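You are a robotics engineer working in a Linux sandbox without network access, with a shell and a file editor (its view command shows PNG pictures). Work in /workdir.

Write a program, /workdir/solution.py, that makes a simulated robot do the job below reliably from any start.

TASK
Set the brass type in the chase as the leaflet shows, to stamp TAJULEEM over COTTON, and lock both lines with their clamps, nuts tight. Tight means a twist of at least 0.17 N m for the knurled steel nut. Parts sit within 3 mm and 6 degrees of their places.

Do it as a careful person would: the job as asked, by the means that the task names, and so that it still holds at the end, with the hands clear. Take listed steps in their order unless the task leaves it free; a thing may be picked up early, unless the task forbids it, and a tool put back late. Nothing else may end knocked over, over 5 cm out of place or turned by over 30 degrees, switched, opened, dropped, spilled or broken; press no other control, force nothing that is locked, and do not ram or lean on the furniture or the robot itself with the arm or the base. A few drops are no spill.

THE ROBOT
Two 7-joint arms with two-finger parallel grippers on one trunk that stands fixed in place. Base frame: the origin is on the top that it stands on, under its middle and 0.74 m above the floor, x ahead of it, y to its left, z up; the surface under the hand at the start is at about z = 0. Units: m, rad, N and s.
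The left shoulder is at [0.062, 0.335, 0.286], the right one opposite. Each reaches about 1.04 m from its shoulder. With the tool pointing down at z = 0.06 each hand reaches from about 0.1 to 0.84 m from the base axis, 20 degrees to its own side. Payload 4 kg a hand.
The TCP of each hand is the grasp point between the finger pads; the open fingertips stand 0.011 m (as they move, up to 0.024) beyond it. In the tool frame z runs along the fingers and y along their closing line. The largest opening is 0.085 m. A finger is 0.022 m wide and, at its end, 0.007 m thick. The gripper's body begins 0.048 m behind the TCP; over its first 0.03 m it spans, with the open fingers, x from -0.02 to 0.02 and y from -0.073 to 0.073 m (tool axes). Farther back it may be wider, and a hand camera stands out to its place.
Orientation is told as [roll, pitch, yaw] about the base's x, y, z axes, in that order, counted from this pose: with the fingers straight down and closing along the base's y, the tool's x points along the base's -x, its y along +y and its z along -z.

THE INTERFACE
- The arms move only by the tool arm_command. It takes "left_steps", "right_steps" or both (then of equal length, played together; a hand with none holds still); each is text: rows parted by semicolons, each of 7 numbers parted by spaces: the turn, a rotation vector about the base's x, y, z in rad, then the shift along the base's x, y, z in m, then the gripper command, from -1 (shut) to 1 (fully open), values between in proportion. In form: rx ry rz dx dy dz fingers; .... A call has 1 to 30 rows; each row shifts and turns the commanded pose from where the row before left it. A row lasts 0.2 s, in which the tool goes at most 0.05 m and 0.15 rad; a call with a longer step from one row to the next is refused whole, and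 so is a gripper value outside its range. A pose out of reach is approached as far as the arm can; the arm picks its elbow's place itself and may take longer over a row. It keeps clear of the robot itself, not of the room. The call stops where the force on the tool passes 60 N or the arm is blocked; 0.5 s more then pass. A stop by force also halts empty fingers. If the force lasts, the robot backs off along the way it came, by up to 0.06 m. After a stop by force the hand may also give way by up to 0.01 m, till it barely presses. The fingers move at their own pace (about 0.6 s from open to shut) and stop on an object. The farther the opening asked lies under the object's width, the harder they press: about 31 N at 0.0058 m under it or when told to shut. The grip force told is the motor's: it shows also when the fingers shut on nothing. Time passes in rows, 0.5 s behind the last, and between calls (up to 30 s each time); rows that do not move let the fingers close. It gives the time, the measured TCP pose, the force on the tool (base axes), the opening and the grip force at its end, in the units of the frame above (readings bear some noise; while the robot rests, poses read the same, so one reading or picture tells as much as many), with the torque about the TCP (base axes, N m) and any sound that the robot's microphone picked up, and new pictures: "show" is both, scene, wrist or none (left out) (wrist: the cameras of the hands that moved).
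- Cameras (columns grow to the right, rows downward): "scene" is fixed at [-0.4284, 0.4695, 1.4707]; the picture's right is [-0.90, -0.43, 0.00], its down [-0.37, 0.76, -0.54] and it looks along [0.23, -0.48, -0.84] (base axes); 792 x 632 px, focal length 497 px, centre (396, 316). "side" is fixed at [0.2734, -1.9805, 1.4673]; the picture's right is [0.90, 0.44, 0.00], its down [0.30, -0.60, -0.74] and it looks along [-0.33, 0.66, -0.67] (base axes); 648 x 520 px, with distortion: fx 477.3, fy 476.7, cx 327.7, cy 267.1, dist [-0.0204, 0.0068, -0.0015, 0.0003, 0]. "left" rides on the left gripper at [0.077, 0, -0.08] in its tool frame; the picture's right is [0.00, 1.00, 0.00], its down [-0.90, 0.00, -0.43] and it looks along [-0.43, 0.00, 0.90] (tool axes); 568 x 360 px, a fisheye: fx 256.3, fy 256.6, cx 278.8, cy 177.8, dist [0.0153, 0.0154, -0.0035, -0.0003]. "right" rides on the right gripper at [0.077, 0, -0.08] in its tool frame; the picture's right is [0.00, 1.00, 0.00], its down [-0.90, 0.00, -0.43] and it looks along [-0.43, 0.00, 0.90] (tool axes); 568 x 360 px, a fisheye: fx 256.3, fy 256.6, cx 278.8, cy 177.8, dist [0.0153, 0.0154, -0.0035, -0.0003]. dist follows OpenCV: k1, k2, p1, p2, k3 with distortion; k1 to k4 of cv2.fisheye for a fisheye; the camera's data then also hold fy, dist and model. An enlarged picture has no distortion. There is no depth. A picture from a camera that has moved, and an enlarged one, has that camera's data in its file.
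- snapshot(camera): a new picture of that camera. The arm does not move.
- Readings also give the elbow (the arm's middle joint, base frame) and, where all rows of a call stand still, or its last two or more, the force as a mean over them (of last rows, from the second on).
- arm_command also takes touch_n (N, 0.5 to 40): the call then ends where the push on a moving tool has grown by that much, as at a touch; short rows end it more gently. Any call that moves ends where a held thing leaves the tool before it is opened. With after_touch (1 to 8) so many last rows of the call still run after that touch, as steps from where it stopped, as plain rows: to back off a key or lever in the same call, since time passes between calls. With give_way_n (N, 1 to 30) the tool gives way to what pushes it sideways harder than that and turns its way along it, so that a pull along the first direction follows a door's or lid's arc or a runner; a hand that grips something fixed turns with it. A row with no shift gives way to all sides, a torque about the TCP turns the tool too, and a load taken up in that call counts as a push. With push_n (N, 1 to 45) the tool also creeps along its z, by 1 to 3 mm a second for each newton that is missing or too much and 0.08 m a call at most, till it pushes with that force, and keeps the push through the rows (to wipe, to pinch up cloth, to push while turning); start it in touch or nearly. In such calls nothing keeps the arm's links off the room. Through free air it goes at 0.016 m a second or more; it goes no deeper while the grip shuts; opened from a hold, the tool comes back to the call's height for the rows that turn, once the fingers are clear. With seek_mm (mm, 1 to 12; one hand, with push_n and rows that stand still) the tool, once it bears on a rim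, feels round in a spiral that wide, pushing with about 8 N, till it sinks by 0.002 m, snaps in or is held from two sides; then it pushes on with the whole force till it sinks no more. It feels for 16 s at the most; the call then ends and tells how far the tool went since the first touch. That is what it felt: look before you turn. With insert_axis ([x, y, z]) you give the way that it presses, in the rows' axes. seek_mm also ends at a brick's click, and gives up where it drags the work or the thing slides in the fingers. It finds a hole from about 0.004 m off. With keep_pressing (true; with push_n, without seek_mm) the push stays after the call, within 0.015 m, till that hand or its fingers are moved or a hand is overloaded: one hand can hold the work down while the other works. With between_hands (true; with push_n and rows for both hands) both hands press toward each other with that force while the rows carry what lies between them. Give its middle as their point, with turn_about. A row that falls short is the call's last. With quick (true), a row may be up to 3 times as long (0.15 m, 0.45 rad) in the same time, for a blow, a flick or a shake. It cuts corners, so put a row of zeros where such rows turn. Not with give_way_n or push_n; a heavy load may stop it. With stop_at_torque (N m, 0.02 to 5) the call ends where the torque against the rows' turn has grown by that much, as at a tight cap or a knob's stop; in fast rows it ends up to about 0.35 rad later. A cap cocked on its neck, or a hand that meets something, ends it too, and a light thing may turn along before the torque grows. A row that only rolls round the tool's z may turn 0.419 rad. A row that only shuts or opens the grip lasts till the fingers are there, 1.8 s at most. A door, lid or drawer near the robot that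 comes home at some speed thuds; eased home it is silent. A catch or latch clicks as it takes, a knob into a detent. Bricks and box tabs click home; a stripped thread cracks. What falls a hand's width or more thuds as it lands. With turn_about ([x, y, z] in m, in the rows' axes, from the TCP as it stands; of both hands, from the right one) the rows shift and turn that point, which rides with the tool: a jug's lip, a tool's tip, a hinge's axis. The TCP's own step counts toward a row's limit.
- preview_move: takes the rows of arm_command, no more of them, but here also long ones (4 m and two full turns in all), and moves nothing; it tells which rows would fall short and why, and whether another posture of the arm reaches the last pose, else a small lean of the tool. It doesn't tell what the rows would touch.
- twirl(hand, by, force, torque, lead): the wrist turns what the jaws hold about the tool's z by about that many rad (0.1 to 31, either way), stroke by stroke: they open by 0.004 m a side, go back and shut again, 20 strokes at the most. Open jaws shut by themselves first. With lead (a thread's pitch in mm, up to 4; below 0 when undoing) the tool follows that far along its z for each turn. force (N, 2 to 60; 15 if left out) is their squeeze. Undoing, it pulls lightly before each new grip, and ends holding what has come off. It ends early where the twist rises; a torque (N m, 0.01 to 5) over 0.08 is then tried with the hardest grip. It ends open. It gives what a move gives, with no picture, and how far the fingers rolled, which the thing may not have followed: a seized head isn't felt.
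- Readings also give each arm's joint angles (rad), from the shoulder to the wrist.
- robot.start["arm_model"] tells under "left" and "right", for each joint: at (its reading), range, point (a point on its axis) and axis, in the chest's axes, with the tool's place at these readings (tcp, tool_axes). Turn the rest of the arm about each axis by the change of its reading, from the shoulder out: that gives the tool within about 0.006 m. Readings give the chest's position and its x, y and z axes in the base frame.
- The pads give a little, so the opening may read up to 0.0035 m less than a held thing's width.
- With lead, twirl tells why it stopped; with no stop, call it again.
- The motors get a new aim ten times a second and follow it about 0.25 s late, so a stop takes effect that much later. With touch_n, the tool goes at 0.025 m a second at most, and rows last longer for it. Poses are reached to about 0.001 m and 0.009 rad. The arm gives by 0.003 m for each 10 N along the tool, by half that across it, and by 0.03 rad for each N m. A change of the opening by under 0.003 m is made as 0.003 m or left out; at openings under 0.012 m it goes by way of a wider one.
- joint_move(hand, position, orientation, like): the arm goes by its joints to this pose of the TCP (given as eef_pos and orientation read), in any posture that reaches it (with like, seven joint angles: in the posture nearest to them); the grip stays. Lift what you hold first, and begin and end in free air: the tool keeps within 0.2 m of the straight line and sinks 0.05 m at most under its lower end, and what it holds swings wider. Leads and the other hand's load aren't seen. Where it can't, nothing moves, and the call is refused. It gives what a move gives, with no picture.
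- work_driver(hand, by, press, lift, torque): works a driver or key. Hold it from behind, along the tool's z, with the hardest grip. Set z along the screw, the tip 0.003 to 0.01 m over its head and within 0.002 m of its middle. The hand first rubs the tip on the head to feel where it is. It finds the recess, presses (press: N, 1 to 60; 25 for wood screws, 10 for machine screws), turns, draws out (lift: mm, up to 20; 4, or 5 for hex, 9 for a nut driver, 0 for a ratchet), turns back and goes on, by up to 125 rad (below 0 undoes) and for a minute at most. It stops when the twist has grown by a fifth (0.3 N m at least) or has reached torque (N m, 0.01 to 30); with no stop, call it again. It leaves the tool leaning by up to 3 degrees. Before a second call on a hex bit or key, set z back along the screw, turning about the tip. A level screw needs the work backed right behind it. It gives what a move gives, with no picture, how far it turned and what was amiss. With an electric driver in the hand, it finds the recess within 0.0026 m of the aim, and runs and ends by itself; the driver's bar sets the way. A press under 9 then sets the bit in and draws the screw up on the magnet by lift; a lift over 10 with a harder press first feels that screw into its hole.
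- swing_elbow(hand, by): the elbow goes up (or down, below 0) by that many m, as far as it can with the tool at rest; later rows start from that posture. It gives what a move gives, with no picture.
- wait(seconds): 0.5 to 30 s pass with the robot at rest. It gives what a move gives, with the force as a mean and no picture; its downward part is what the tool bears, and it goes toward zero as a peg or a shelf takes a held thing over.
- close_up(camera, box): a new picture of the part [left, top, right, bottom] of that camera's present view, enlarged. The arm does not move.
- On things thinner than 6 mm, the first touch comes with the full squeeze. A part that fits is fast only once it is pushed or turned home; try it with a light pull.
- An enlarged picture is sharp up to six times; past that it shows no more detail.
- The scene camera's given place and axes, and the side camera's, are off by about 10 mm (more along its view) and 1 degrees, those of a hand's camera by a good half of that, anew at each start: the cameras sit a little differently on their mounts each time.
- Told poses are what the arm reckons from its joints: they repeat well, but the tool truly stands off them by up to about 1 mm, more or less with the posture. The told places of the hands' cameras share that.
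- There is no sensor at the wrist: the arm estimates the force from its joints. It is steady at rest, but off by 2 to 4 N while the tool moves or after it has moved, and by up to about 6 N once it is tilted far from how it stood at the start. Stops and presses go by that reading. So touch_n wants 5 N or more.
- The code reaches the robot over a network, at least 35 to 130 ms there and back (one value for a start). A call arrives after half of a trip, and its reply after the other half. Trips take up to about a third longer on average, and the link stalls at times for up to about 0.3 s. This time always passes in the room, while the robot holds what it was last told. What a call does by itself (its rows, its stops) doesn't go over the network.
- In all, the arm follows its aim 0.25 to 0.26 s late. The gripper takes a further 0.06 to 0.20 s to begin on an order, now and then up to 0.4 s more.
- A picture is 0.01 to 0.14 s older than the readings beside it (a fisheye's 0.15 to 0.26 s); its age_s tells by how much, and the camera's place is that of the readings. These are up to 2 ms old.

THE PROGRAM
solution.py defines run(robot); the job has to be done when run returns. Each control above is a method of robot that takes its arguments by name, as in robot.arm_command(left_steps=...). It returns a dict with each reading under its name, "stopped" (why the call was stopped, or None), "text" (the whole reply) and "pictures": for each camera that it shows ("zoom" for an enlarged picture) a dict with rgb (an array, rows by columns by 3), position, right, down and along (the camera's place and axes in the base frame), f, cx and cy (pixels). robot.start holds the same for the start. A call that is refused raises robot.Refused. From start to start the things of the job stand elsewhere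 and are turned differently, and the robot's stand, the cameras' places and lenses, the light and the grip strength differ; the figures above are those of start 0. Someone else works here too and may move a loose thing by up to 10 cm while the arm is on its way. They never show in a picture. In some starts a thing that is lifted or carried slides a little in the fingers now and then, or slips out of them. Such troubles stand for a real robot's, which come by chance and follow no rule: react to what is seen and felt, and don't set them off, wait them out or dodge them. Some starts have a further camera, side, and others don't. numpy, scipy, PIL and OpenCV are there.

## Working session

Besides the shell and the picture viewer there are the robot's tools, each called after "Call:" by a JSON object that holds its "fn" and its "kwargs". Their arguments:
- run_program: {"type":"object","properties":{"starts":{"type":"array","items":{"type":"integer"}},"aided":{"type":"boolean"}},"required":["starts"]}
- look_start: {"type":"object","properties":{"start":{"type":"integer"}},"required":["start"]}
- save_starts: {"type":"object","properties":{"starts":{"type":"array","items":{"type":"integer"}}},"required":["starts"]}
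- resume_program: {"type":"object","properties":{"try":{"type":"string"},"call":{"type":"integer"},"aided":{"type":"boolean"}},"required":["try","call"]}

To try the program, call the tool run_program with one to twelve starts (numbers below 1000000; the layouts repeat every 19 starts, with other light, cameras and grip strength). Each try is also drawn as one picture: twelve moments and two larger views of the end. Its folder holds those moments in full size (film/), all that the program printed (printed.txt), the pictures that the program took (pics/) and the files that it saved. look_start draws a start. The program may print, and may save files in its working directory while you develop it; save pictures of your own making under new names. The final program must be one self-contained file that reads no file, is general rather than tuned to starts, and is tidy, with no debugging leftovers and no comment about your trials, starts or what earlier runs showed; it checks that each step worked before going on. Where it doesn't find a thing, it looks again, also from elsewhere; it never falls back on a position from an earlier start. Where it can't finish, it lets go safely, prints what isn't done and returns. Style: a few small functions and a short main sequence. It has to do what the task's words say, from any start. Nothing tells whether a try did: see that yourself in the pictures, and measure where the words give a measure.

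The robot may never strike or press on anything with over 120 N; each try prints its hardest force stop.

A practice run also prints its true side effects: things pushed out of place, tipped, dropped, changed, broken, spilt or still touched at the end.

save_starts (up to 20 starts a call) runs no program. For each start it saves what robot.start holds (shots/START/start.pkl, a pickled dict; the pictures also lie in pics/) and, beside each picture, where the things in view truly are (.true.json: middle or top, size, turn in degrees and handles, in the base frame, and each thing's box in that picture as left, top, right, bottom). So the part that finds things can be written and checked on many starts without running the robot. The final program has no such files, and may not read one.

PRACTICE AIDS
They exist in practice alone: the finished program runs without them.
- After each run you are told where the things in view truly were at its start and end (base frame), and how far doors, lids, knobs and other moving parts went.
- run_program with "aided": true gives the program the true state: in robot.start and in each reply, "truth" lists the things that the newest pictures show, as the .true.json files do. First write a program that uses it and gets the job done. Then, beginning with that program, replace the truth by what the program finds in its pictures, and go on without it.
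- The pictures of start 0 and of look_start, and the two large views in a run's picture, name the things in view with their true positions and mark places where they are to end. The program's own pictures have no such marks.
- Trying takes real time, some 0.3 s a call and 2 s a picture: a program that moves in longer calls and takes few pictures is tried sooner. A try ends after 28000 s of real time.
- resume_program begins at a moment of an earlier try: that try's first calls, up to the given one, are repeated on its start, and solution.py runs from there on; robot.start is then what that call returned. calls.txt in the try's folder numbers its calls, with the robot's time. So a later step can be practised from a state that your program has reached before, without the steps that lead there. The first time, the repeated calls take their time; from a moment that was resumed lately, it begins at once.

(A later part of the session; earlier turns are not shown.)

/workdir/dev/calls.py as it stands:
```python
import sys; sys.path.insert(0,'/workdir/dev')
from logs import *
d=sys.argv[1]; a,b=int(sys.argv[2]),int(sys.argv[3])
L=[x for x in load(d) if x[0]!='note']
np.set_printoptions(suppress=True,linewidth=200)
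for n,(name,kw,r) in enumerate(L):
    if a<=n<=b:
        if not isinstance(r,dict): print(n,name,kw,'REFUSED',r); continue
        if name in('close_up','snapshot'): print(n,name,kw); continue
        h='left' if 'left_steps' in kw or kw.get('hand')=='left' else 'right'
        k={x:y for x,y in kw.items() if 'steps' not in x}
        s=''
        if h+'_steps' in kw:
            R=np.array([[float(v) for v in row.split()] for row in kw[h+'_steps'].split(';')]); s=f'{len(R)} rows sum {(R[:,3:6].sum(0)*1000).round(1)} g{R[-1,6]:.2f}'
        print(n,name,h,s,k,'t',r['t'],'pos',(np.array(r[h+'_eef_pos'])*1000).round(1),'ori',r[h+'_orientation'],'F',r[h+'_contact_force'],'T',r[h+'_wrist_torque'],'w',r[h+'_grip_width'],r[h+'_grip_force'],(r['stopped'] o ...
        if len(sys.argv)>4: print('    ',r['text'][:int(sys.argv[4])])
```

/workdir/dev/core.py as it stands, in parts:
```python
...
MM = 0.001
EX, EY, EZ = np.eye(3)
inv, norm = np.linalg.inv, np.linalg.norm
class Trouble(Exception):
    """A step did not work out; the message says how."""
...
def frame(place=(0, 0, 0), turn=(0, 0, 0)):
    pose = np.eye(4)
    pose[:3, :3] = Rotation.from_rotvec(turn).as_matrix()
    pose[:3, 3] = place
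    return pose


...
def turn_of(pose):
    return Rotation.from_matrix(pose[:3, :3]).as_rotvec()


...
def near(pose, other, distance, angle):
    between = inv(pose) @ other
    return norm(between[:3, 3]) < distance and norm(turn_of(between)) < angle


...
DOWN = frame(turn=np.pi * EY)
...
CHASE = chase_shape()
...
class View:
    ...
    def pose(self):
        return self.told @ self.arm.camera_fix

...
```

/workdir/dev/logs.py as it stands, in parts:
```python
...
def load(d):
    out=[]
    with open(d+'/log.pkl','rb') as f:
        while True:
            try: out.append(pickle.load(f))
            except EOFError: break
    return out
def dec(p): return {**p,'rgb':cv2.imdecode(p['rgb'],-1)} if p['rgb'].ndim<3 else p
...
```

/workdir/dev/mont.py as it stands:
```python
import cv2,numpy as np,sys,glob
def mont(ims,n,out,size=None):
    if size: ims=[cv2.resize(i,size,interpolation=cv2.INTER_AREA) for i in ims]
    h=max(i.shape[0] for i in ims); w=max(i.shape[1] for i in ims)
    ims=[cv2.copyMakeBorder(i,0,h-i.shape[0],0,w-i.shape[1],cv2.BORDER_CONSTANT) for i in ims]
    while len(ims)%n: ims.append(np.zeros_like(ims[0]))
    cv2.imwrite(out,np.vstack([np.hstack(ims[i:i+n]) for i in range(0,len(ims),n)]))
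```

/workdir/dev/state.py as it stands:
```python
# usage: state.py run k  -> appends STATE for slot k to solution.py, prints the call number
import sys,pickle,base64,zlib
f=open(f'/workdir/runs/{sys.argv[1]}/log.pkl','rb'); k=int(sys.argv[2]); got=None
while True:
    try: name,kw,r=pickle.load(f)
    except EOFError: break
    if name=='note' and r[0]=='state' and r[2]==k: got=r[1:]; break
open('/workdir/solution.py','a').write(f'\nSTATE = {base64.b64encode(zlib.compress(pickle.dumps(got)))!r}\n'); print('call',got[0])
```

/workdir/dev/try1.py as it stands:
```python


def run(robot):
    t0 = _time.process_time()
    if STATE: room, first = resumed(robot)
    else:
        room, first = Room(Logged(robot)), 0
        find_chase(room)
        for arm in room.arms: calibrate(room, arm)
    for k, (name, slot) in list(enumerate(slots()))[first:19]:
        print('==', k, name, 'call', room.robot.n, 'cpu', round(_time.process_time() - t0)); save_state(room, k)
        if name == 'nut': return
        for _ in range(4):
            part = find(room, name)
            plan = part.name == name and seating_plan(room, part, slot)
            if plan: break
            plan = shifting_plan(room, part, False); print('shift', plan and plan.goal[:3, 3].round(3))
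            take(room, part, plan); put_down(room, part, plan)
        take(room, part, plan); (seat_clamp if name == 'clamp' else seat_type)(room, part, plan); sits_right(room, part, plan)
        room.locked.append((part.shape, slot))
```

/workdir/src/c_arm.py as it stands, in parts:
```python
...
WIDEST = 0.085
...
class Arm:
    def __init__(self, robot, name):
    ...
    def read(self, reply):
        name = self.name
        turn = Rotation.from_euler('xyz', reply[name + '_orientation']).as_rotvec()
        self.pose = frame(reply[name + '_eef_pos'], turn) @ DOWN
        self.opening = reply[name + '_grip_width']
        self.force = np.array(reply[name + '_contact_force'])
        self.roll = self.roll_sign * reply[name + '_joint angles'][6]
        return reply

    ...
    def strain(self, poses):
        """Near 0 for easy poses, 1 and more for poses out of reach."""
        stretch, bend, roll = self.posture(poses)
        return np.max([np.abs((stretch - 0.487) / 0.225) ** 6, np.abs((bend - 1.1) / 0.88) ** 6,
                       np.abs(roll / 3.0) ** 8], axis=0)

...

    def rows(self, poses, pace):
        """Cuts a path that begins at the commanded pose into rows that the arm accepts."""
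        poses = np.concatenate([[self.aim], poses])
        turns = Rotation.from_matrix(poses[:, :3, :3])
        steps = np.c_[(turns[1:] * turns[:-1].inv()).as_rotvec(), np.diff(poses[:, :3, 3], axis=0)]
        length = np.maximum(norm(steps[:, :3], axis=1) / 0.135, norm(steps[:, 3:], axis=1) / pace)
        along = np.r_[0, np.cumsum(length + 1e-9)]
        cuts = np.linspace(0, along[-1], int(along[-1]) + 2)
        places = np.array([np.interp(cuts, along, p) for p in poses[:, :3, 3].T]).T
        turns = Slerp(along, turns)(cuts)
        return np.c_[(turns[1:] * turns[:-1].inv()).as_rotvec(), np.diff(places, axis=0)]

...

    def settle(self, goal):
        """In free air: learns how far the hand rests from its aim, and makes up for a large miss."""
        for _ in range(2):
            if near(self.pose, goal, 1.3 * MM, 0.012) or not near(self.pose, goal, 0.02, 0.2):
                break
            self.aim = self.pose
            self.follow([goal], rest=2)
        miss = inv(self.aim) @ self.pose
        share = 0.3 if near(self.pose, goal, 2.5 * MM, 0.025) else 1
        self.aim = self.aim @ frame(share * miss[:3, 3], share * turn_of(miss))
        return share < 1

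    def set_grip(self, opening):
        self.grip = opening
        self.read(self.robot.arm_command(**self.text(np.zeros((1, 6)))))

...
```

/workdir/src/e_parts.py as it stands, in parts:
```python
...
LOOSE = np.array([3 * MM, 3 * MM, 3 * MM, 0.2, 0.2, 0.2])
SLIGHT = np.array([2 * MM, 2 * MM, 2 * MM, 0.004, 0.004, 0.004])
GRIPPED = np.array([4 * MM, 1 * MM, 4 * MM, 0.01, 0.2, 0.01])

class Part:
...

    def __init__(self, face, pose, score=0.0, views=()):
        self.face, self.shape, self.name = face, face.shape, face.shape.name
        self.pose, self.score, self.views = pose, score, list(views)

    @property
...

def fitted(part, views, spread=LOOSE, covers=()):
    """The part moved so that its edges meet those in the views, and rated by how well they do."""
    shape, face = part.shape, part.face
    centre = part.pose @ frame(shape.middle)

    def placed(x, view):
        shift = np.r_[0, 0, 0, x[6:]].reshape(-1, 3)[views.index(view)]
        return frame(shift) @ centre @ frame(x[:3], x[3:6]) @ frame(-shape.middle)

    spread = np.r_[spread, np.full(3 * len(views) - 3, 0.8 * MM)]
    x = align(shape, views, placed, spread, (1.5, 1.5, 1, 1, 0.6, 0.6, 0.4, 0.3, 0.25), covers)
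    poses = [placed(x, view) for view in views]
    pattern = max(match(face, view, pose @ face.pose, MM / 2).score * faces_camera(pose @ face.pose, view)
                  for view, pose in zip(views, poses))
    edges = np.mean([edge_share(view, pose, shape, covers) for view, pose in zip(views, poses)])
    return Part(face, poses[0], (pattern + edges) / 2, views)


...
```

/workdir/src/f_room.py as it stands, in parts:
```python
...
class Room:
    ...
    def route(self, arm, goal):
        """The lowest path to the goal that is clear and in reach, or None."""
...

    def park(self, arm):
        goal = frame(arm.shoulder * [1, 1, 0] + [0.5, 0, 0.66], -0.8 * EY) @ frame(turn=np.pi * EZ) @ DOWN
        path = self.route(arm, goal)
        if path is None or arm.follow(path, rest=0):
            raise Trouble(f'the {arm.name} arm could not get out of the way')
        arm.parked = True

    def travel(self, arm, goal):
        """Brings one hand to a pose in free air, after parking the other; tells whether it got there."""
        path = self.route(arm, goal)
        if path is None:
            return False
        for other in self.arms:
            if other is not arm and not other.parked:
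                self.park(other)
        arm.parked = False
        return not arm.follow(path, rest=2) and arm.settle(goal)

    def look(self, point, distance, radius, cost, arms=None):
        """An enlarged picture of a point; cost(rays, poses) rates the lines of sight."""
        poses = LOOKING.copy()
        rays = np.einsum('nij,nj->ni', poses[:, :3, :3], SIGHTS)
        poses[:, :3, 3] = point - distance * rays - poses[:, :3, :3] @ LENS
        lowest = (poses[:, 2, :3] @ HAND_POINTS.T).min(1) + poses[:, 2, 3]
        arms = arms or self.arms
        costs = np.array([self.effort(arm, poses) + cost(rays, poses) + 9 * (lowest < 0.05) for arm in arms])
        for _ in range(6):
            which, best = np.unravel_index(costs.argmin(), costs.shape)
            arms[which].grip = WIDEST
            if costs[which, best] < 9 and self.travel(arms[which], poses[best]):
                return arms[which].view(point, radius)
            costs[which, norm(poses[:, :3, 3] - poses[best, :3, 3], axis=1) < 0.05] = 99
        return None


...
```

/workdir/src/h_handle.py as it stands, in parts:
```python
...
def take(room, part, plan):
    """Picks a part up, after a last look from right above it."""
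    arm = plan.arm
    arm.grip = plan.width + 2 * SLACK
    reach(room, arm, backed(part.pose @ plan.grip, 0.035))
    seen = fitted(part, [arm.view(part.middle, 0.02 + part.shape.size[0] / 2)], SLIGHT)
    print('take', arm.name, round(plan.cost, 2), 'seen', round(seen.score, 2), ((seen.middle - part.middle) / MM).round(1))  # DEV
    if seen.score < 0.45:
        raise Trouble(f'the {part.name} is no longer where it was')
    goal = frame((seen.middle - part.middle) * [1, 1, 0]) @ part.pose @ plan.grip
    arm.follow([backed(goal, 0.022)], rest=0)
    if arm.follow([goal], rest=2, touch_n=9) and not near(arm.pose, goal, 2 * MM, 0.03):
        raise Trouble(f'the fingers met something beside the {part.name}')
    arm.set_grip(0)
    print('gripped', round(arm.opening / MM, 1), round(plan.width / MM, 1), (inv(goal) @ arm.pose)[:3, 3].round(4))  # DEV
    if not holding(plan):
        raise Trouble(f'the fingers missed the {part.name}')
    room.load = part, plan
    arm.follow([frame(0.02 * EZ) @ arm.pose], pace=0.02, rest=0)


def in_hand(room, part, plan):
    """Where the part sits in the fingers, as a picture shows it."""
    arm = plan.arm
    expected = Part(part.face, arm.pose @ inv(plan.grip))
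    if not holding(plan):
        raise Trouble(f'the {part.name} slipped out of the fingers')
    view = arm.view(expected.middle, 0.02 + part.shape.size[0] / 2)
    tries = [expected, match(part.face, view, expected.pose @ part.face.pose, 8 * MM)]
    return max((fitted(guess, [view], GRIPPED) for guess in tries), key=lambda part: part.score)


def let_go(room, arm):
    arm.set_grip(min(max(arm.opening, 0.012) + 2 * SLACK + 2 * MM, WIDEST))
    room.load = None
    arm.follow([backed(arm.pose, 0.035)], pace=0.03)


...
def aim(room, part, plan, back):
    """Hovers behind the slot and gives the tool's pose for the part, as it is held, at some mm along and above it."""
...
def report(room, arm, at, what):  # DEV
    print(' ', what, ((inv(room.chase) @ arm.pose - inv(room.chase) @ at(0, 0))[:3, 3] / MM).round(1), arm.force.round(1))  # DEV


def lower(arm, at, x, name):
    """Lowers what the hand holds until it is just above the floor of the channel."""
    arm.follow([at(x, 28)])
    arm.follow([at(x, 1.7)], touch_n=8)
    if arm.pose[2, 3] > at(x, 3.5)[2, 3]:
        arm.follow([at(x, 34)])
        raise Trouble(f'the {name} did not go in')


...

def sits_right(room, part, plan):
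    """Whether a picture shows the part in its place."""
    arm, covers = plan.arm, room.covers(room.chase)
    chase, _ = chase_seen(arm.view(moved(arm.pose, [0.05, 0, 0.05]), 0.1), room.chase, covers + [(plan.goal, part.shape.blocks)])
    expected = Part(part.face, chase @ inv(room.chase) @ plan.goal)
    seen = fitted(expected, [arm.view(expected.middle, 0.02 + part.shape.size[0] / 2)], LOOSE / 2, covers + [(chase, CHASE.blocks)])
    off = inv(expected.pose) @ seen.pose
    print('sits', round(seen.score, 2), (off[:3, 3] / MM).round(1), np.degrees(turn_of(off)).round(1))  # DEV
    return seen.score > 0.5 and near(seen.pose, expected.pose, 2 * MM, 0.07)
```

Call:
{"fn": "run_program", "kwargs": {"starts": [2], "aided": true}}

```text
start 2: the program crashed; ended at 404 s after 294 calls; force stops 0; side effects: type is still touched; picture: runs/011_start2/film.png
truly, at the start (base frame, m): brass t letter middle [0.207, -0.195, 0.012], turned -105.0 degrees; brass a letter middle [0.234, -0.091, 0.012], turned -72.0 degrees; brass j letter middle [0.266, 0.024, 0.012], turned -152.0 degrees; brass u letter middle [0.442, -0.275, 0.012], turned 156.0 degrees; brass l letter middle [0.173, 0.164, 0.012], turned 35.0 degrees; brass e letter middle [0.454, 0.011, 0.012], turned 76.0 degrees; brass e letter middle [0.196, 0.046, 0.012], turned 165.0 degrees; brass m letter middle [0.254, 0.218, 0.012], turned 4.0 degrees; blue wedge clamp middle [0.13, 0.244, 0.01], turned -16.0 degrees; blank spacer middle [0.44, 0.185, 0.01], turned -45.0 degrees; brass c letter middle [0.402, 0.503, 0.012], turned -153.0 degrees; brass o letter middle [0.316, -0.195, 0.02], turned 49.0 degrees; brass t letter middle [0.365, 0.385, 0.02], turned 34.0 degrees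; brass t letter middle [0.341, -0.145, 0.022], turned 95.0 degrees; brass o letter middle [0.209, 0.004, 0.012], turned 148.0 degrees; brass n letter middle [0.444, -0.044, 0.012], turned 72.0 degrees
truly, at the end (base frame, m): brass a letter middle [0.381, 0.016, 0.02], turned -90.0 degrees; brass j letter middle [0.381, 0.03, 0.02], turned -90.0 degrees; brass l letter middle [0.381, 0.057, 0.02], turned -90.0 degrees; brass e letter middle [0.381, 0.083, 0.02], turned -90.0 degrees; brass m letter middle [0.381, 0.1, 0.02], turned -90.0 degrees; blue wedge clamp middle [0.13, 0.244, 0.01], turned -16.0 degrees; blank spacer middle [0.329, 0.0, 0.018], turned 90.0 degrees; brass c letter middle [0.339, 0.081, 0.057], turned -99.0 degrees; brass o letter middle [0.316, -0.195, 0.02], turned 49.0 degrees; brass t letter middle [0.365, 0.385, 0.02], turned 34.0 degrees; brass t letter middle [0.341, -0.145, 0.022], turned 95.0 degrees; brass o letter middle [0.209, 0.004, 0.012], turned 148.0 degrees; brass n letter middle [0.444, -0.044, 0.012], turned 72.0 degrees; blank spacer middle [0.229, 0.174, 0.01], turned -173.0 degrees; blue wedge clamp middle [0.172, -0.274, 0.01], turned 158.0 degrees; knurled steel nut middle [0.451, 0.31, 0.005], turned -101.0 degrees
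-0.5  0.3] [-0.   -0.07 -0.32]
  down [-4.7  0.6  1.8] [0.5 0.7 1.4]
  slid [-0.6  0.2  1.8] [ 1.2  7.6 -0.9]
  rest [-0.7  0.6  1.3] [0.1 6.5 1.4]
sits 0.87 [-0.5  0.4  0.4] [-0.  -0.1  0. ]
== 7 M call 218 cpu 40
examined M [0.253 0.217 0.015] 0.95 -> ('M', np.float64(0.92))
take right 0.5 seen 0.9 [-0.7  0.5  0.4]
gripped 20.9 20.8 [ 0.0003 -0.0004 -0.0001]
aim 0.88 [0.3 0.6 0.3] [-0.  -0.8 -0. ] chase 0.72 [ 1.  -0.2  0.3] [ 0.02 -0.08 -0.29]
  down [-4.3  0.3  1.6] [0.9 0.3 0.2]
  slid [-0.6  0.5  2.4] [ 0.9  5.2 -1.1]
  rest [-0.9  0.5  1.5] [1.3 3.2 0.8]
sits 0.87 [-0.6  0.3  0.7] [-0.5 -0.5 -0.1]
== 8 spacer call 240 cpu 42
examined spacer [0.44  0.186 0.014] 0.95 -> ('spacer', np.float64(0.89))
shift [0.262 0.072 0.001]
take right 1.55 seen 0.88 [-0.2  0.2 -0.2]
gripped 11.2 11.2 [ 0.0003 -0.0003 -0.0006]
examined spacer [0.262 0.072 0.01 ] 1.0 -> ('spacer', np.float64(0.88))
take right 1.21 seen 0.89 [ 0.1 -0.5 -0.5]
gripped 20.9 20.8 [ 0.0001 -0.0005 -0.0001]
aim 0.68 [ 0.8  0.2 -1.2] [-0.   0.5 -0. ] chase 0.62 [0.1 0.  0.1] [-0.02 -0.   -0.29]
  down [-4.8 -0.1  2. ] [ 0.3  1.7 -0.4]
  slid [ 1.5 -0.   2. ] [-0.5  4.5 -0.6]
  rest [ 1.5 -0.1 -0.1] [-0.7  2.5 -1. ]
sits 0.41 [-0.  -0.1  0.1] [ 0.5 -0.1 -0.6]
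== 9 C call 281 cpu 49
examined C [0.402 0.503 0.015] 0.93 -> ('C', np.float64(0.87))
take left 1.03 seen 0.83 [-0.4  0.5  0.1]
gripped 20.9 20.8 [ 0.0001  0.0003 -0.    ]
Traceback (most recent call last):
  File "solution.py", line 1286, in run
    take(room, part, plan); (seat_clamp if name == 'clamp' else seat_type)(room, part, plan); sits_right(room, part, plan)
                            ~~~~~~~~~~~~~~~~~~~~~~~~~~~~~~~~~~~~~~~~~~~~~~^^^^^^^^^^^^^^^^^^
  File "solution.py", line 1169, in seat_type
    arm, at = plan.arm, aim(room, part, plan, back=5)
                        ~~~^^^^^^^^^^^^^^^^^^^^^^^^^^
  File "solution.py", line 1136, in aim
    reach(room, arm, frame((0.042 - plan.goal[2, 3]) * EZ - back * MM * room.chase[:3, 0]) @ plan.goal @ plan.grip)
    ~~~~~^^^^^^^^^^^^^^^^^^^^^^^^^^^^^^^^^^^^^^^^^^^^^^^^^^^^^^^^^^^^^^^^^^^^^^^^^^^^^^^^^^^^^^^^^^^^^^^^^^^^^^^^^^
  File "solution.py", line 1072, in reach
    raise Trouble(f'the {arm.name} hand did not get there')
<run_path>.Trouble: the left hand did not get there
```

```bash
cd /workdir; head -75 runs/011_start2/printed.txt | grep -v -E '^(examined|gripped)'; python3 dev/calls.py runs/011_start2 288 294 2>&1 | cut -c1-330
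```

```text
left calibration [0.557 0.549] [-2.9 -3.1  0.4] [-0.02 -0.42  0.11]
right calibration [0.636 0.623] [ 0.9 -1.  -3.8] [-0.28  0.51 -0.27]
== 0 T call 26 cpu 3
take left 0.74 seen 0.9 [-0.5 -0.4  0.4]
aim 0.86 [-0.1 -0.1 -0.3] [ 0.1 -0.1  0.1] chase 0.46 [-0.1 -0.3  0.6] [0.   0.04 0.01]
  down [-4.8  0.2  2.4] [-1.2 -0.1  0. ]
  slid [-0.2 -0.5  2.2] [-1.7  4.6  0.8]
  rest [-0.4  0.2  0.6] [-1.1  2.2  2.3]
sits 0.89 [-0.2 -0.1  0.8] [-0.4 -0.7  0.5]
== 1 A call 65 cpu 27
take left 0.59 seen 0.91 [-0.6  0.   0.7]
aim 0.86 [-0.1 -0.1  0.1] [0.  0.3 0. ] chase 0.47 [ 0.1 -0.2  0.4] [-0.01  0.03  0.02]
  down [-5.3  0.3  1.7] [-0.7 -0.9 -0.4]
  slid [-0.8  0.4  1.5] [0.3 5.1 0.7]
  rest [-0.7  0.3  0.6] [0.  3.3 1.1]
sits 0.87 [-0.5  0.1  0.8] [0.1 0.4 0.1]
== 2 J call 87 cpu 28
take left 0.99 seen 0.86 [-0.   0.1  0.2]
aim 0.8 [-0.2  0.  -0.4] [0.1 0.5 0. ] chase 0.49 [-0.1 -0.   0.5] [-0.02  0.06 -0.01]
  down [-5.  -0.4  2.1] [ 2.6  1.3 -1.1]
  slid [-0.6 -0.   1.8] [ 0.6  7.8 -0.8]
  rest [-0.7  0.2  1. ] [-0.3  6.6 -0.3]
sits 0.83 [-0.3  0.1  0.6] [ 0.1 -0.6 -0. ]
== 3 U call 109 cpu 30
take right 1.37 seen 0.88 [-1.2 -1.6 -0.1]
aim 0.81 [-0.1 -0.2  0.2] [ 0.1 -0.1 -0. ] chase 0.72 [ 1.  -0.6  0.5] [-0.02 -0.1  -0.32]
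  down [-5.6  0.1  1.9] [ 0.   0.4 -0.6]
  slid [-0.5  0.1  2.8] [ 2.4  4.7 -3.4]
  rest [-0.8 -0.1  1.5] [ 0.8  3.4 -0.5]
sits 0.82 [-0.6  0.2  0.5] [-0.2  0.1 -0.3]
== 4 L call 132 cpu 31
take right 0.89 seen 0.92 [-0.6  0.2  0. ]
aim 0.8 [ 0.8  0.3 -0.2] [-0.1  0.3 -0. ] chase 0.7 [ 1.1 -0.2  0.2] [-0.02 -0.09 -0.3 ]
  down [-6.1  0.1  1.4] [1.9 0.8 1.4]
  slid [-0.5  0.4  1.5] [0.7 3.9 1.3]
  rest [-0.7 -0.1  0.5] [0.4 2.4 3.9]
sits 0.83 [-0.4 -0.1  0.3] [-0.2  0.1  0. ]
== 5 E call 155 cpu 33
shift [0.262 0.072 0.001]
take right 1.12 seen 0.91 [-0.6  0.1  0.2]
take right 0.72 seen 0.91 [-0.5  0.2  0.1]
aim 0.77 [1.1 0.1 0.4] [ 0.  -0.1 -0. ] chase 0.67 [ 1.1 -0.4  0.4] [-0.01 -0.07 -0.29]
  down [-4.6 -0.4  1.6] [1.2 2.  0.6]
  slid [-0.3 -0.4  1.7] [ 0.7  6.7 -1.9]
  rest [-0.7 -0.3  0.9] [0.4 5.  1.7]
sits 0.85 [-0.4  0.   0.6] [ 0.2 -0.1 -0. ]
== 6 E call 196 cpu 38
take right 0.74 seen 0.93 [-0.9 -0.4  0.2]
aim 0.82 [ 0.4  0.3 -0.1] [ 0.  -0.1 -0. ] chase 0.68 [ 1.2 -0.5  0.3] [-0.   -0.07 -0.32]
  down [-4.7  0.6  1.8] [0.5 0.7 1.4]
  slid [-0.6  0.2  1.8] [ 1.2  7.6 -0.9]
  rest [-0.7  0.6  1.3] [0.1 6.5 1.4]
sits 0.87 [-0.5  0.4  0.4] [-0.  -0.1  0. ]
== 7 M call 218 cpu 40
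take right 0.5 seen 0.9 [-0.7  0.5  0.4]
aim 0.88 [0.3 0.6 0.3] [-0.  -0.8 -0. ] chase 0.72 [ 1.  -0.2  0.3] [ 0.02 -0.08 -0.29]
  down [-4.3  0.3  1.6] [0.9 0.3 0.2]
288 arm_command left 14 rows sum [  8.   -1.  -16.8] g-0.32 {} t 395.3 pos [407.5 505.8  72.2] ori [0.002, -0.002, -2.674] F [1.2, 0.1, 2.8] T [0.03, 0.15, 0.09] w 0.0288 0.0 
289 close_up {'camera': 'left', 'box': [229, 153, 313, 237]}
290 arm_command left 1 rows sum [ -0.4   0.5 -13. ] g-0.32 {} t 396.3 pos [406.7 505.7  59.1] ori [0.004, -0.002, -2.674] F [-0.5, 0.0, 1.3] T [0.04, 0.03, 0.0] w 0.0288 0.0 
291 arm_command left 3 rows sum [  0.   0. -22.] g-0.32 {'touch_n': 9} t 398.1 pos [407.1 506.   37. ] ori [0.002, -0.002, -2.676] F [-1.0, 2.2, 1.0] T [-0.4, -0.09, 0.13] w 0.0288 0.0 
292 arm_command left 1 rows sum [0. 0. 0.] g-1.00 {} t 399.1 pos [407.2 506.1  37.1] ori [0.002, 0.0, -2.676] F [-0.9, 2.3, 1.2] T [-0.38, -0.08, 0.13] w 0.0209 21.6 
293 arm_command left 2 rows sum [ 0.2 -0.2 20. ] g-1.00 {} t 400.1 pos [406.8 505.8  57.7] ori [0.002, 0.0, -2.676] F [0.2, 1.3, -2.1] T [-0.27, 0.18, 0.02] w 0.0209 22.3 
294 arm_command left 14 rows sum [ -77.8 -482.4   20.9] g-1.00 {} t 403.7 pos [340.3  87.6  82.7] ori [-0.009, -0.002, -1.719] F [-1.3, -0.2, -0.5] T [0.01, -0.09, -0.06] w 0.0209 22.1 
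```

```bash
cd /workdir && python3 - <<'E'
import sys; sys.path.insert(0,'/workdir/dev')
from logs import *
L=[x for x in load('runs/011_start2') if x[0]!='note']
print(L[294][1]); print(L[293][2]['left_joint angles']); print(L[294][2]['text']); print(L[294][2]['stopped'])
print(L[0][2]['arm_model']['left']['range'])
ims=[dec(r['pictures']['zoom'])['rgb'][:,:,::-1] for n,k,r in L[236:282] if n=='close_up']
mont([ims[i] for i in (0,1,-4,-3,-2,-1)],3,'m1.png',(420,420))
E
```

```text
{'left_steps': '0.00003 0.00010 0.04097 -0.00326 -0.01809 0.02490 -1.00000;0.00008 0.00024 0.09799 -0.00683 -0.04256 0.00000 -1.00000;0.00008 0.00022 0.09799 -0.00683 -0.04256 0.00000 -1.00000;0.00009 0.00021 0.09799 -0.00683 -0.04256 0.00000 -1.00000;0.00010 0.00019 0.09799 -0.00683 -0.04256 0.00000 -1.00000;0.00011 0.00018 0.09799 -0.00683 -0.04256 0.00000 -1.00000;0.00012 0.00016 0.09799 -0.00683 -0.04256 0.00000 -1.00000;0.00012 0.00015 0.09799 -0.00683 -0.04256 0.00000 -1.00000;0.00013 0.00013 0.09799 -0.00683 -0.04256 0.00000 -1.00000;0.00014 0.00012 0.09799 -0.00683 -0.04256 0.00000 -1.00000;0.00015 0.00010 0.09799 -0.00683 -0.04256 0.00000 -1.00000;0.00014 0.00008 0.08901 -0.00621 -0.03866 -0.00395 -1.00000;0.00000 0.00000 0.00000 0.00000 0.00000 0.00000 -1.00000;0.00000 0.00000 0.00000 0.00000 0.00000 0.00000 -1.00000'}
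[2.143, -0.682, 2.466, 2.053, 0.707, 0.649, -0.621]
t: 403.7
left_eef_pos: [0.3403, 0.0876, 0.0827]
left_orientation: [-0.009, -0.002, -1.719]
left_contact_force: [-1.3, -0.2, -0.5]
left_wrist_torque: [0.01, -0.09, -0.06]
left_grip_width: 0.0209
left_grip_force: 22.1
left_joint angles: [3.061, -0.813, 2.005, 2.093, 0.969, 0.915, -3.046]
left_elbow: [0.3619, 0.3399, 0.579]
left hand out of reach, approached as far as the arm can: row 11 (row 11: joint 1, 7 at its end (1 is at the shoulder); short by 0.027 m and 0.052 rad)
right_eef_pos: [0.5639, -0.3335, 0.6596]
right_orientation: [0.002, 0.801, -3.14]
right_contact_force: [1.1, 1.9, -2.1]
right_wrist_torque: [-0.01, 0.18, -0.44]
right_grip_width: 0.0311
right_grip_force: 0.0
right_joint angles: [-0.241, 0.047, -0.246, 0.96, 0.012, 1.335, 0.003]
right_elbow: [0.076, -0.34, 0.7061]
left joints allow a turn about the tool's z of: [6.283, 0.0]
chest position: [0.0, -0.0, 0.2858]
chest axes: [[1.0, 0.0, 0.0], [0.0, 1.0, 0.0], [0.0, 0.0, 1.0]]
None
[[-3.05433, 3.05433], [-2.19911, 2.19911], [-3.05433, 3.05433], [0.03491, 2.53073], [-3.05433, 3.05433], [-2.04204, 2.04204], [-3.05433, 3.05433]]
```

View /workdir/m1.png

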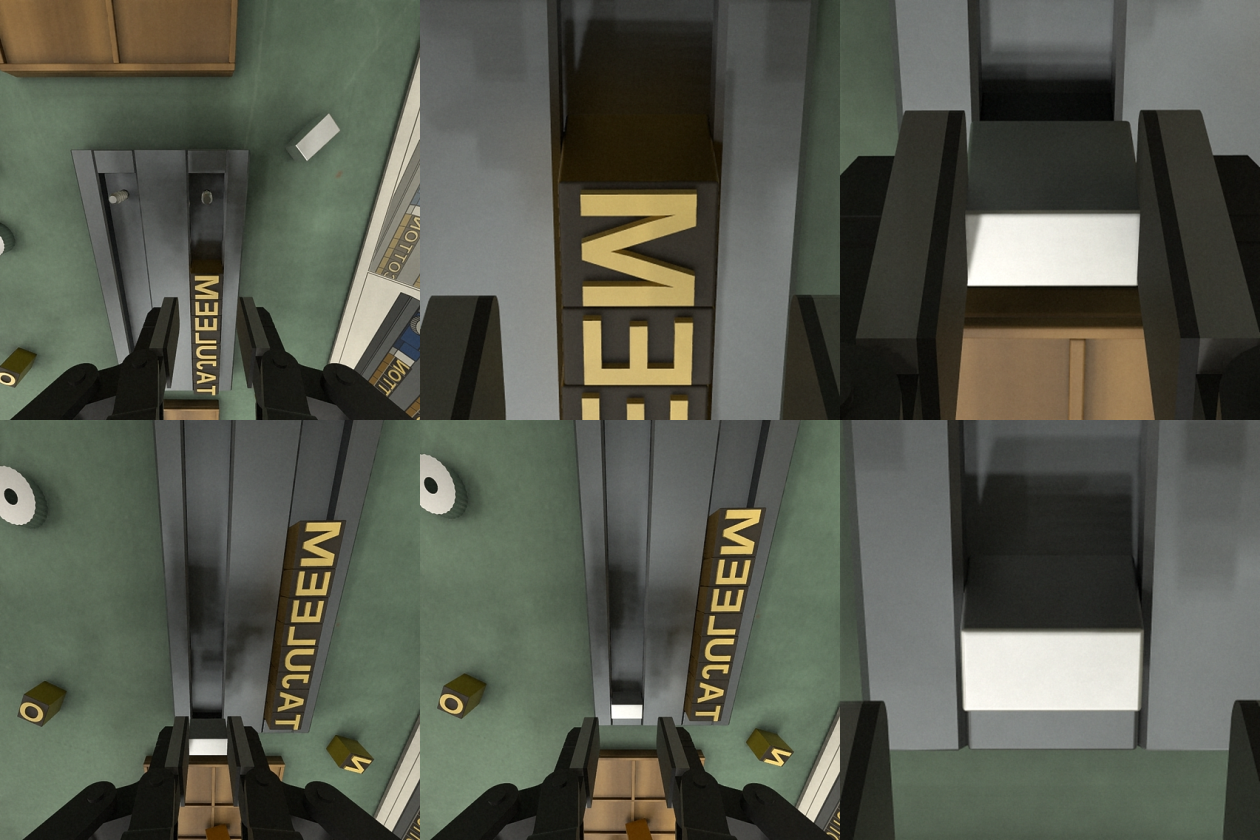

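```bash
cd /workdir && cat > dev/joints.py <<'E'
import sys; sys.path.insert(0,'/workdir/dev')
from logs import *
L=[x for x in load(sys.argv[1]) if x[0]!='note']; h=sys.argv[2]; last=np.zeros(7)
for n,(name,kw,r) in enumerate(L):
    if isinstance(r,dict) and h+'_joint angles' in r:
        q=np.array(r[h+'_joint angles'])
        if np.abs(q-last)[:5].max()>float(sys.argv[3]): print(n,np.round(r[h+'_eef_pos'],2),np.round(r[h+'_orientation'],1),q.round(2),np.round(r[h+'_elbow'],2)); last=q
E
python3 dev/joints.py runs/011_start2 left 0.4; echo; python3 dev/joints.py runs/011_start2 right 0.6; python3 - <<'E'
import sys; sys.path.insert(0,'/workdir/dev')
from logs import *
s=load('/workdir/runs/011_start2')[0][2]
for k,v in s['arm_model']['left'].items(): print(k,np.round(v,3).tolist())
E
```

```text
0 [0.43 0.45 0.3 ] [ 0. -0.  0.] [ 0.42  0.29  0.98  1.65 -0.25  1.33 -2.54] [0.18 0.29 0.69]
4 [0.4  0.21 0.19] [-0.   0.   2.3] [ 0.41  0.27  0.1   1.96 -0.03  0.9   0.58] [0.17 0.29 0.69]
5 [0.39 0.07 0.12] [0. 0. 0.] [ 0.34  0.54 -0.46  1.87  0.32  0.81  2.17] [0.26 0.26 0.65]
10 [0.39 0.02 0.16] [-0.2 -0.6  2.7] [ 0.86  0.95  0.24  1.02 -0.13  1.79 -0.12] [0.29 0.07 0.53]
12 [ 0.36 -0.02  0.14] [ 0.  -0.  -2.6] [ 1.19  0.59  0.51  1.71 -0.35  0.93 -1.07] [0.15 0.11 0.64]
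14 [0.35 0.07 0.14] [ 0.  -0.3 -1.6] [ 1.    0.38  0.63  2.15 -0.8   0.72 -1.37] [0.15 0.2  0.68]
16 [0.56 0.33 0.66] [-0.   0.8  3.1] [ 0.97  0.03  1.06  0.98 -0.08  1.35  0.07] [0.08 0.32 0.71]
40 [0.36 0.42 0.3 ] [-0.  -0.  -2.6] [ 0.88  0.    1.21  1.88  0.    1.26 -0.19] [0.07 0.33 0.71]
42 [0.1 0.5 0.3] [-0.   0.   2.6] [ 0.61 -0.93  0.64  2.15  0.52  1.78  0.45] [-0.21  0.53  0.54]
44 [ 0.14 -0.16  0.11] [-0.   0.   2.6] [ 1.77  0.71  0.59  1.64 -0.46  0.94 -0.49] [0.01 0.06 0.6 ]
55 [0.38 0.01 0.08] [-0.  -0.   1.6] [ 0.96  0.63  0.26  1.81 -0.22  0.73  0.99] [0.21 0.13 0.62]
69 [ 0.23 -0.09  0.09] [0.  0.  2.1] [ 1.45  0.63  0.41  1.81 -0.34  0.77  0.18] [0.1  0.08 0.62]
77 [0.38 0.03 0.08] [-0.   0.   1.6] [ 0.93  0.62  0.26  1.85 -0.23  0.7   1.02] [0.21 0.14 0.63]
110 [ 0.4  -0.21  0.1 ] [0.  0.  2.1] [ 1.15  0.98  0.38  0.98 -0.34  1.24  0.23] [0.21 0.01 0.52]
115 [0.56 0.34 0.66] [ 0.   0.8 -3.1] [ 1.28  0.02  1.39  1.   -0.1   1.34  0.08] [0.07 0.32 0.71]
283 [0.36 0.57 0.11] [-0.   0.   2.1] [ 1.66 -0.81  1.94  2.03  0.93  1.    0.85] [0.1  0.63 0.58]
288 [0.41 0.51 0.07] [ 0.  -0.  -2.7] [ 2.11 -0.66  2.42  2.04  0.69  0.7  -0.61] [0.2  0.54 0.62]
294 [0.34 0.09 0.08] [-0.  -0.  -1.7] [ 3.06 -0.81  2.    2.09  0.97  0.92 -3.05] [0.36 0.34 0.58]

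0 [0.38 0.03 0.31] [0. 0. 0.] [ 0.89  0.42  0.06  1.33 -0.03  1.4   2.31] [ 0.17 -0.2   0.67]
21 [0.4  0.13 0.14] [-0.1 -0.3 -2.1] [ 0.82  1.03 -0.29  0.79  0.18  1.64  0.02] [ 0.31 -0.07  0.51]
25 [0.35 0.08 0.14] [ 0.  -0.3  0. ] [ 0.71  0.65 -0.63  1.72  0.84  0.94  1.39] [ 0.26 -0.17  0.62]
27 [ 0.23 -0.36  0.3 ] [ 0.   0.  -0.5] [-0.4  -0.33 -0.15  2.13 -0.05  1.34  2.88] [-0.07 -0.28  0.68]
31 [ 0.42 -0.14  0.3 ] [-0.   0.  -1.6] [ 0.12  0.3  -0.5   1.56  0.15  1.32  0.94] [ 0.18 -0.32  0.69]
35 [0.16 0.13 0.3 ] [ 0.   0.  -1.6] [ 0.85  0.51 -0.83  1.37  0.37  1.42 -0.09] [ 0.2  -0.18  0.65]
39 [ 0.56 -0.33  0.66] [ 0.   0.8 -3.1] [-0.15  0.04 -0.15  0.96  0.01  1.34  0.  ] [ 0.08 -0.34  0.71]
116 [ 0.45 -0.28  0.07] [0.  0.  2.7] [ 0.05  0.55 -0.12  2.01  0.12  0.58 -0.66] [ 0.28 -0.32  0.64]
133 [0.17 0.09 0.11] [-0.  -0.  -1.6] [ 0.86  0.65 -0.66  1.83  0.52  0.84 -0.21] [ 0.23 -0.14  0.62]
164 [0.45 0.01 0.07] [-0.   0.  -0.2] [ 0.22  0.98 -0.92  1.53  0.85  1.07  1.55] [ 0.4  -0.26  0.53]
171 [0.26 0.07 0.04] [ 0.  -0.  -2.1] [ 0.83  0.74 -0.41  1.82  0.45  0.67 -0.46] [ 0.26 -0.12  0.6 ]
282 [ 0.56 -0.33  0.66] [ 0.   0.8 -3.1] [-0.24  0.05 -0.25  0.96  0.01  1.34  0.  ] [ 0.08 -0.34  0.71]
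at [0.422, 0.289, 0.983, 1.653, -0.247, 1.33, -2.542]
range [[-3.054, 3.054], [-2.199, 2.199], [-3.054, 3.054], [0.035, 2.531], [-3.054, 3.054], [-2.042, 2.042], [-3.054, 3.054]]
point [[0.06, 0.33, -0.128], [0.062, 0.335, 0.0], [0.12, 0.316, 0.202], [0.178, 0.286, 0.402], [0.348, 0.396, 0.351], [0.433, 0.454, 0.326], [0.433, 0.454, 0.158]]
axis [[0.0, 0.0, -1.0], [0.409, 0.912, 0.0], [0.26, -0.117, 0.958], [-0.501, 0.832, 0.237], [0.802, 0.549, -0.236], [-0.565, 0.825, -0.0], [0.002, 0.001, -1.0]]Traceback (most recent call last):
  File "<stdin>", line 4, in <module>
    return _wrapfunc(a, 'round', decimals=decimals, out=out)
    return _wrapit(obj, method, *args, **kwds)
    result = getattr(arr, method)(*args, **kwds)
numpy._core._exceptions._UFuncOutputCastingError: Cannot cast ufunc 'multiply' output from dtype('float64') to dtype('bool') with casting rule 'same_kind'
```

```bash
cd /workdir && cat > dev/ed.py <<'E'
def sub(f,a,b):
    f='/workdir/'+f; s=open(f).read(); assert s.count(a)==1,(f,a,s.count(a)); open(f,'w').write(s.replace(a,b))
def cut(f,a,b,new):
    f='/workdir/'+f; s=open(f).read(); i=s.index(a); j=s.index(b,i) if b else len(s); open(f,'w').write(s[:i]+new+s[j:])
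E
cd dev && python3 - <<'E'
from ed import *
f='src/c_arm.py'
sub(f,"""        self.roll = self.roll_sign * reply[name + '_joint angles'][6]
""","""        self.joints = reply[name + '_joint angles']
        self.roll = self.roll_sign * self.joints[6]
""")
sub(f,"np.abs(roll / 3.0) ** 8","np.abs(roll / 2.9) ** 8")
cut(f,"    def rows(self","    def settle",'''    def steps(self, poses, pace):
        """Cuts a path that begins at the commanded pose into steps that the arm accepts."""
        poses = np.concatenate([[self.aim], poses])
        turns = Rotation.from_matrix(poses[:, :3, :3])
        length = np.maximum((turns[1:] * turns[:-1].inv()).magnitude() / 0.135,
                            norm(np.diff(poses[:, :3, 3], axis=0), axis=1) / pace)
        along = np.r_[0, np.cumsum(length + 1e-9)]
        cuts = np.linspace(0, along[-1], int(along[-1]) + 2)[1:]
        places = np.array([np.interp(cuts, along, p) for p in poses[:, :3, 3].T]).T
        return [frame(place, turn) for place, turn in zip(places, Slerp(along, turns)(cuts).as_rotvec())]

    def command(self, steps, **options):
        """One call that goes through the steps; tells whether the hand came to the last."""
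        fingers = np.clip(2 * self.grip / WIDEST - 1, -1, 1)
        rows = [(*turn_of(b @ inv(a)), *(b - a)[:3, 3], fingers) for a, b in zip([self.aim, *steps], steps)]
        text = ';'.join(' '.join(f'{value:.5f}' for value in row) for row in rows)
        reply = self.read(self.robot.arm_command(**{self.name + '_steps': text}, **options))
        arrived = not reply['stopped'] and near(self.pose, steps[-1], 0.01, 0.05)
        self.aim = steps[-1] if arrived else self.pose
        return arrived

    def follow(self, poses, pace=0.045, rest=1, **options):
        steps = self.steps(poses, pace) + [poses[-1]] * rest
        return all(self.command(steps[first:first + 30], **options) for first in range(0, len(steps), 30))

    def feel(self, direction, distance):
        """Creeps on until the hand lags behind its aim; tells whether it met something within the distance."""
        for _ in range(round(distance / (1.2 * MM))):
            self.follow([frame(1.2 * MM * direction) @ self.aim])
            if (self.aim - self.pose)[:3, 3] @ direction > 1.5 * MM:
                return True
        return False

''')
sub(f,"not near(self.pose, goal, 0.02, 0.2)","not near(self.pose, goal, 0.04, 0.2)")
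sub(f,"        self.read(self.robot.arm_command(**self.text(np.zeros((1, 6)))))","        self.command([self.aim])")
sub(f,"    def set_grip(",'''    def untwist(self, goal):
        """Goes by the joints to a high pose, with the elbow up and the wrist unwound."""
        angles = Rotation.from_matrix((goal @ DOWN)[:3, :3]).as_euler('xyz')
        self.read(self.robot.joint_move(hand=self.name, position=goal[:3, 3].tolist(), orientation=angles.tolist(),
                                        like=[0, 0.1, 0, 1, 0, 1.3, 0]))
        self.aim = self.pose

    def set_grip(''')
f='src/f_room.py'
cut(f,"    def park(self","    def look(",'''    def park(self, arm):
        goal = frame(arm.shoulder * [1, 1, 0] + [0.52, 0, 0.66], -0.8 * EY) @ frame(turn=np.pi * EZ) @ DOWN
        path = self.route(arm, goal)
        if path is None or not arm.follow(path, rest=0):
            arm.follow([frame(max(0.45 - arm.pose[2, 3], 0) * EZ) @ arm.pose])
        if arm.pose[2, 3] < 0.4:
            raise Trouble(f'the {arm.name} arm could not get out of the way')
        arm.untwist(goal)
        arm.parked = True

    def travel(self, arm, goal):
        """Brings one hand to a pose in free air, after parking the other; tells whether it got there."""
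        for other in self.arms:
            if other is not arm and not other.parked:
                self.park(other)
        for again in (False, True):
            if again or abs(arm.joints[2]) > 1.3:
                self.park(arm)
            path, fresh = self.route(arm, goal), arm.parked
            if path is not None:
                arm.parked = False
                arm.follow(path, rest=2)
                if arm.settle(goal):
                    return True
            if fresh:
                break
        return False

''')
f='src/e_parts.py'
sub(f,"""    def __init__(self, face, pose, score=0.0, views=()):
        self.face, self.shape, self.name = face, face.shape, face.shape.name
        self.pose, self.score, self.views = pose, score, list(views)
""","""    def __init__(self, face, pose, score=0.0, views=()):
        self.face, self.shape, self.name = face, face.shape, face.shape.name
        self.pose, self.score, self.views = pose, score, list(views)
""")
sub(f,"def fitted(part, views, spread=LOOSE, covers=()):","def fitted(part, views, spread=LOOSE, covers=(), on_bench=True):")
sub(f,"(pattern + edges) / 2, views)","(pattern + edges) / 2 if face.lettered or on_bench else edges, views)")
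sub(f,"GRIPPED = np.array([4 * MM, 1 * MM, 4 * MM, 0.01, 0.2, 0.01])","GRIPPED = np.array([2 * MM, 1 * MM, 3 * MM, 0.01, 0.2, 0.01])")
f='src/h_handle.py'
sub(f,"    if arm.follow([goal], rest=2, touch_n=9) and not near(arm.pose, goal, 2 * MM, 0.03):","    arm.follow([goal], rest=2, touch_n=9)\n    if not near(arm.pose, goal, 2 * MM, 0.03):")
sub(f,"fitted(guess, [view], GRIPPED)","fitted(guess, [view], GRIPPED, on_bench=False)")
sub(f,"covers + [(chase, CHASE.blocks)])","covers + [(chase, CHASE.blocks)], False)")
cut(f,"def lower(arm","def sits_right",'''def lower(room, arm, at, x, name):
    """Lowers what the hand holds until it bears on the floor of the channel."""
    arm.follow([at(x, 28)])
    arm.follow([at(x, 2)], touch_n=8)
    report(room, arm, at, 'down')  # DEV
    if not arm.feel(-EZ, 8 * MM) or arm.pose[2, 3] > at(x, 4)[2, 3]:
        report(room, arm, at, 'failed')  # DEV
        arm.follow([at(x, 34)])
        raise Trouble(f'the {name} did not go in')
    report(room, arm, at, 'floor')  # DEV
    return (arm.pose - at(x, 0))[2, 3] / MM


def seat_type(room, part, plan):
    """Lowers a piece into its channel and slides it up to the piece before it."""
    arm, at, forward = plan.arm, aim(room, part, plan, back=5), room.chase[:3, 0]
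    floor = lower(room, arm, at, -5, part.name)
    arm.follow([at(-5, floor + 1.4)], rest=0)
    arm.follow([at(-0.5, floor + 1.4)], pace=0.003)
    arm.feel(forward, 5 * MM)
    report(room, arm, at, 'slid')  # DEV
    arm.follow([frame(-1 * MM * forward - 1.8 * MM * EZ) @ arm.aim])
    report(room, arm, at, 'rest')  # DEV
    let_go(room, arm)


def seat_clamp(room, part, plan):
    """Lowers a clamp over its stud."""
    lower(room, plan.arm, aim(room, part, plan, back=0), 0, part.name)
    let_go(room, plan.arm)


''')
E
cd .. && grep -n "follow(" src/*.py | grep -E "if |not " ; bash dev/build.sh try1.py && python3 dev/state.py 011_start2 8
```

```text
src/f_room.py:78:        if path is None or not arm.follow(path, rest=0):
1242 dev/core.py
call 240
```

Call:
{"fn": "resume_program", "kwargs": {"try": "011_start2", "call": 240, "aided": true}}

```text
start 2: the program crashed; ended at 407 s after 58 calls; force stops 0; side effects: none; picture: runs/012_start2/film.png
truly, at the start (base frame, m): brass t letter middle [0.207, -0.195, 0.012], turned -105.0 degrees; brass a letter middle [0.234, -0.091, 0.012], turned -72.0 degrees; brass j letter middle [0.266, 0.024, 0.012], turned -152.0 degrees; brass u letter middle [0.442, -0.275, 0.012], turned 156.0 degrees; brass l letter middle [0.173, 0.164, 0.012], turned 35.0 degrees; brass e letter middle [0.454, 0.011, 0.012], turned 76.0 degrees; brass e letter middle [0.196, 0.046, 0.012], turned 165.0 degrees; brass m letter middle [0.254, 0.218, 0.012], turned 4.0 degrees; blue wedge clamp middle [0.13, 0.244, 0.01], turned -16.0 degrees; blank spacer middle [0.44, 0.185, 0.01], turned -45.0 degrees; brass c letter middle [0.402, 0.503, 0.012], turned -153.0 degrees; brass o letter middle [0.316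, -0.195, 0.02], turned 49.0 degrees; brass t letter middle [0.365, 0.385, 0.02], turned 34.0 degrees; brass t letter middle [0.341, -0.145, 0.022], turned 95.0 degrees; brass o letter middle [0.209, 0.004, 0.012], turned 148.0 degrees; brass n letter middle [0.444, -0.044, 0.012], turned 72.0 degrees
truly, at the end (base frame, m): brass a letter middle [0.381, 0.016, 0.02], turned -90.0 degrees; brass j letter middle [0.381, 0.03, 0.02], turned -90.0 degrees; brass l letter middle [0.381, 0.057, 0.02], turned -90.0 degrees; brass e letter middle [0.381, 0.083, 0.02], turned -90.0 degrees; brass m letter middle [0.381, 0.1, 0.02], turned -90.0 degrees; blue wedge clamp middle [0.13, 0.244, 0.01], turned -16.0 degrees; blank spacer middle [0.329, 0.0, 0.018], turned 90.0 degrees; brass c letter middle [0.447, 0.467, 0.012], turned -160.0 degrees; brass o letter middle [0.316, -0.195, 0.02], turned 49.0 degrees; brass t letter middle [0.365, 0.385, 0.02], turned 34.0 degrees; brass t letter middle [0.341, -0.145, 0.022], turned 95.0 degrees; brass o letter middle [0.209, 0.004, 0.012], turned 148.0 degrees; brass n letter middle [0.444, -0.044, 0.012], turned 72.0 degrees; blank spacer middle [0.229, 0.174, 0.01], turned -173.0 degrees; blue wedge clamp middle [0.172, -0.274, 0.01], turned 158.0 degrees; knurled steel nut middle [0.451, 0.31, 0.005], turned -101.0 degrees
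== 8 spacer call 240 cpu 0
examined spacer [0.44  0.186 0.014] 0.95 -> ('spacer', np.float64(0.9))
shift [0.262 0.152 0.001]
take right 2.01 seen 0.9 [-0.4 -0.4  0.1]
gripped 11.2 11.2 [0.0004 0.0007 0.0001]
examined spacer [0.262 0.152 0.01 ] 1.0 -> ('spacer', np.float64(0.9))
take right 1.15 seen 0.89 [-0.5 -0.4 -0.5]
gripped 20.9 20.8 [-0.0004  0.     -0.0004]
aim 0.76 [ 0.  -0.2 -1.2] [ 0.  -0.6 -0. ] chase 0.63 [0.8 0.1 0.1] [-0.02 -0.01 -0.3 ]
  down [-5.  -0.2  1.7] [ 0.6  1.7 -0.2]
  floor [-5.1 -0.2  0.2] [0.2 1.  3.3]
  slid [0.  0.2 1.8] [ 0.6  5.9 -1.1]
  rest [ 0.2  0.3 -0.1] [1.3 3.7 1.4]
sits 0.74 [ 0.4 -0.4 -0. ] [ 1.5 -0.  -0.5]
== 9 C call 287 cpu 7
examined C [0.402 0.503 0.015] 0.93 -> ('C', np.float64(0.88))
take left 1.06 seen 0.08 [-0.  -0.2  0.1]
Traceback (most recent call last):
  File "solution.py", line 1312, in run
    take(room, part, plan); (seat_clamp if name == 'clamp' else seat_type)(room, part, plan); sits_right(room, part, plan)
    ~~~~^^^^^^^^^^^^^^^^^^
  File "solution.py", line 1115, in take
    raise Trouble(f'the {part.name} is no longer where it was')
<run_path>.Trouble: the C is no longer where it was
```

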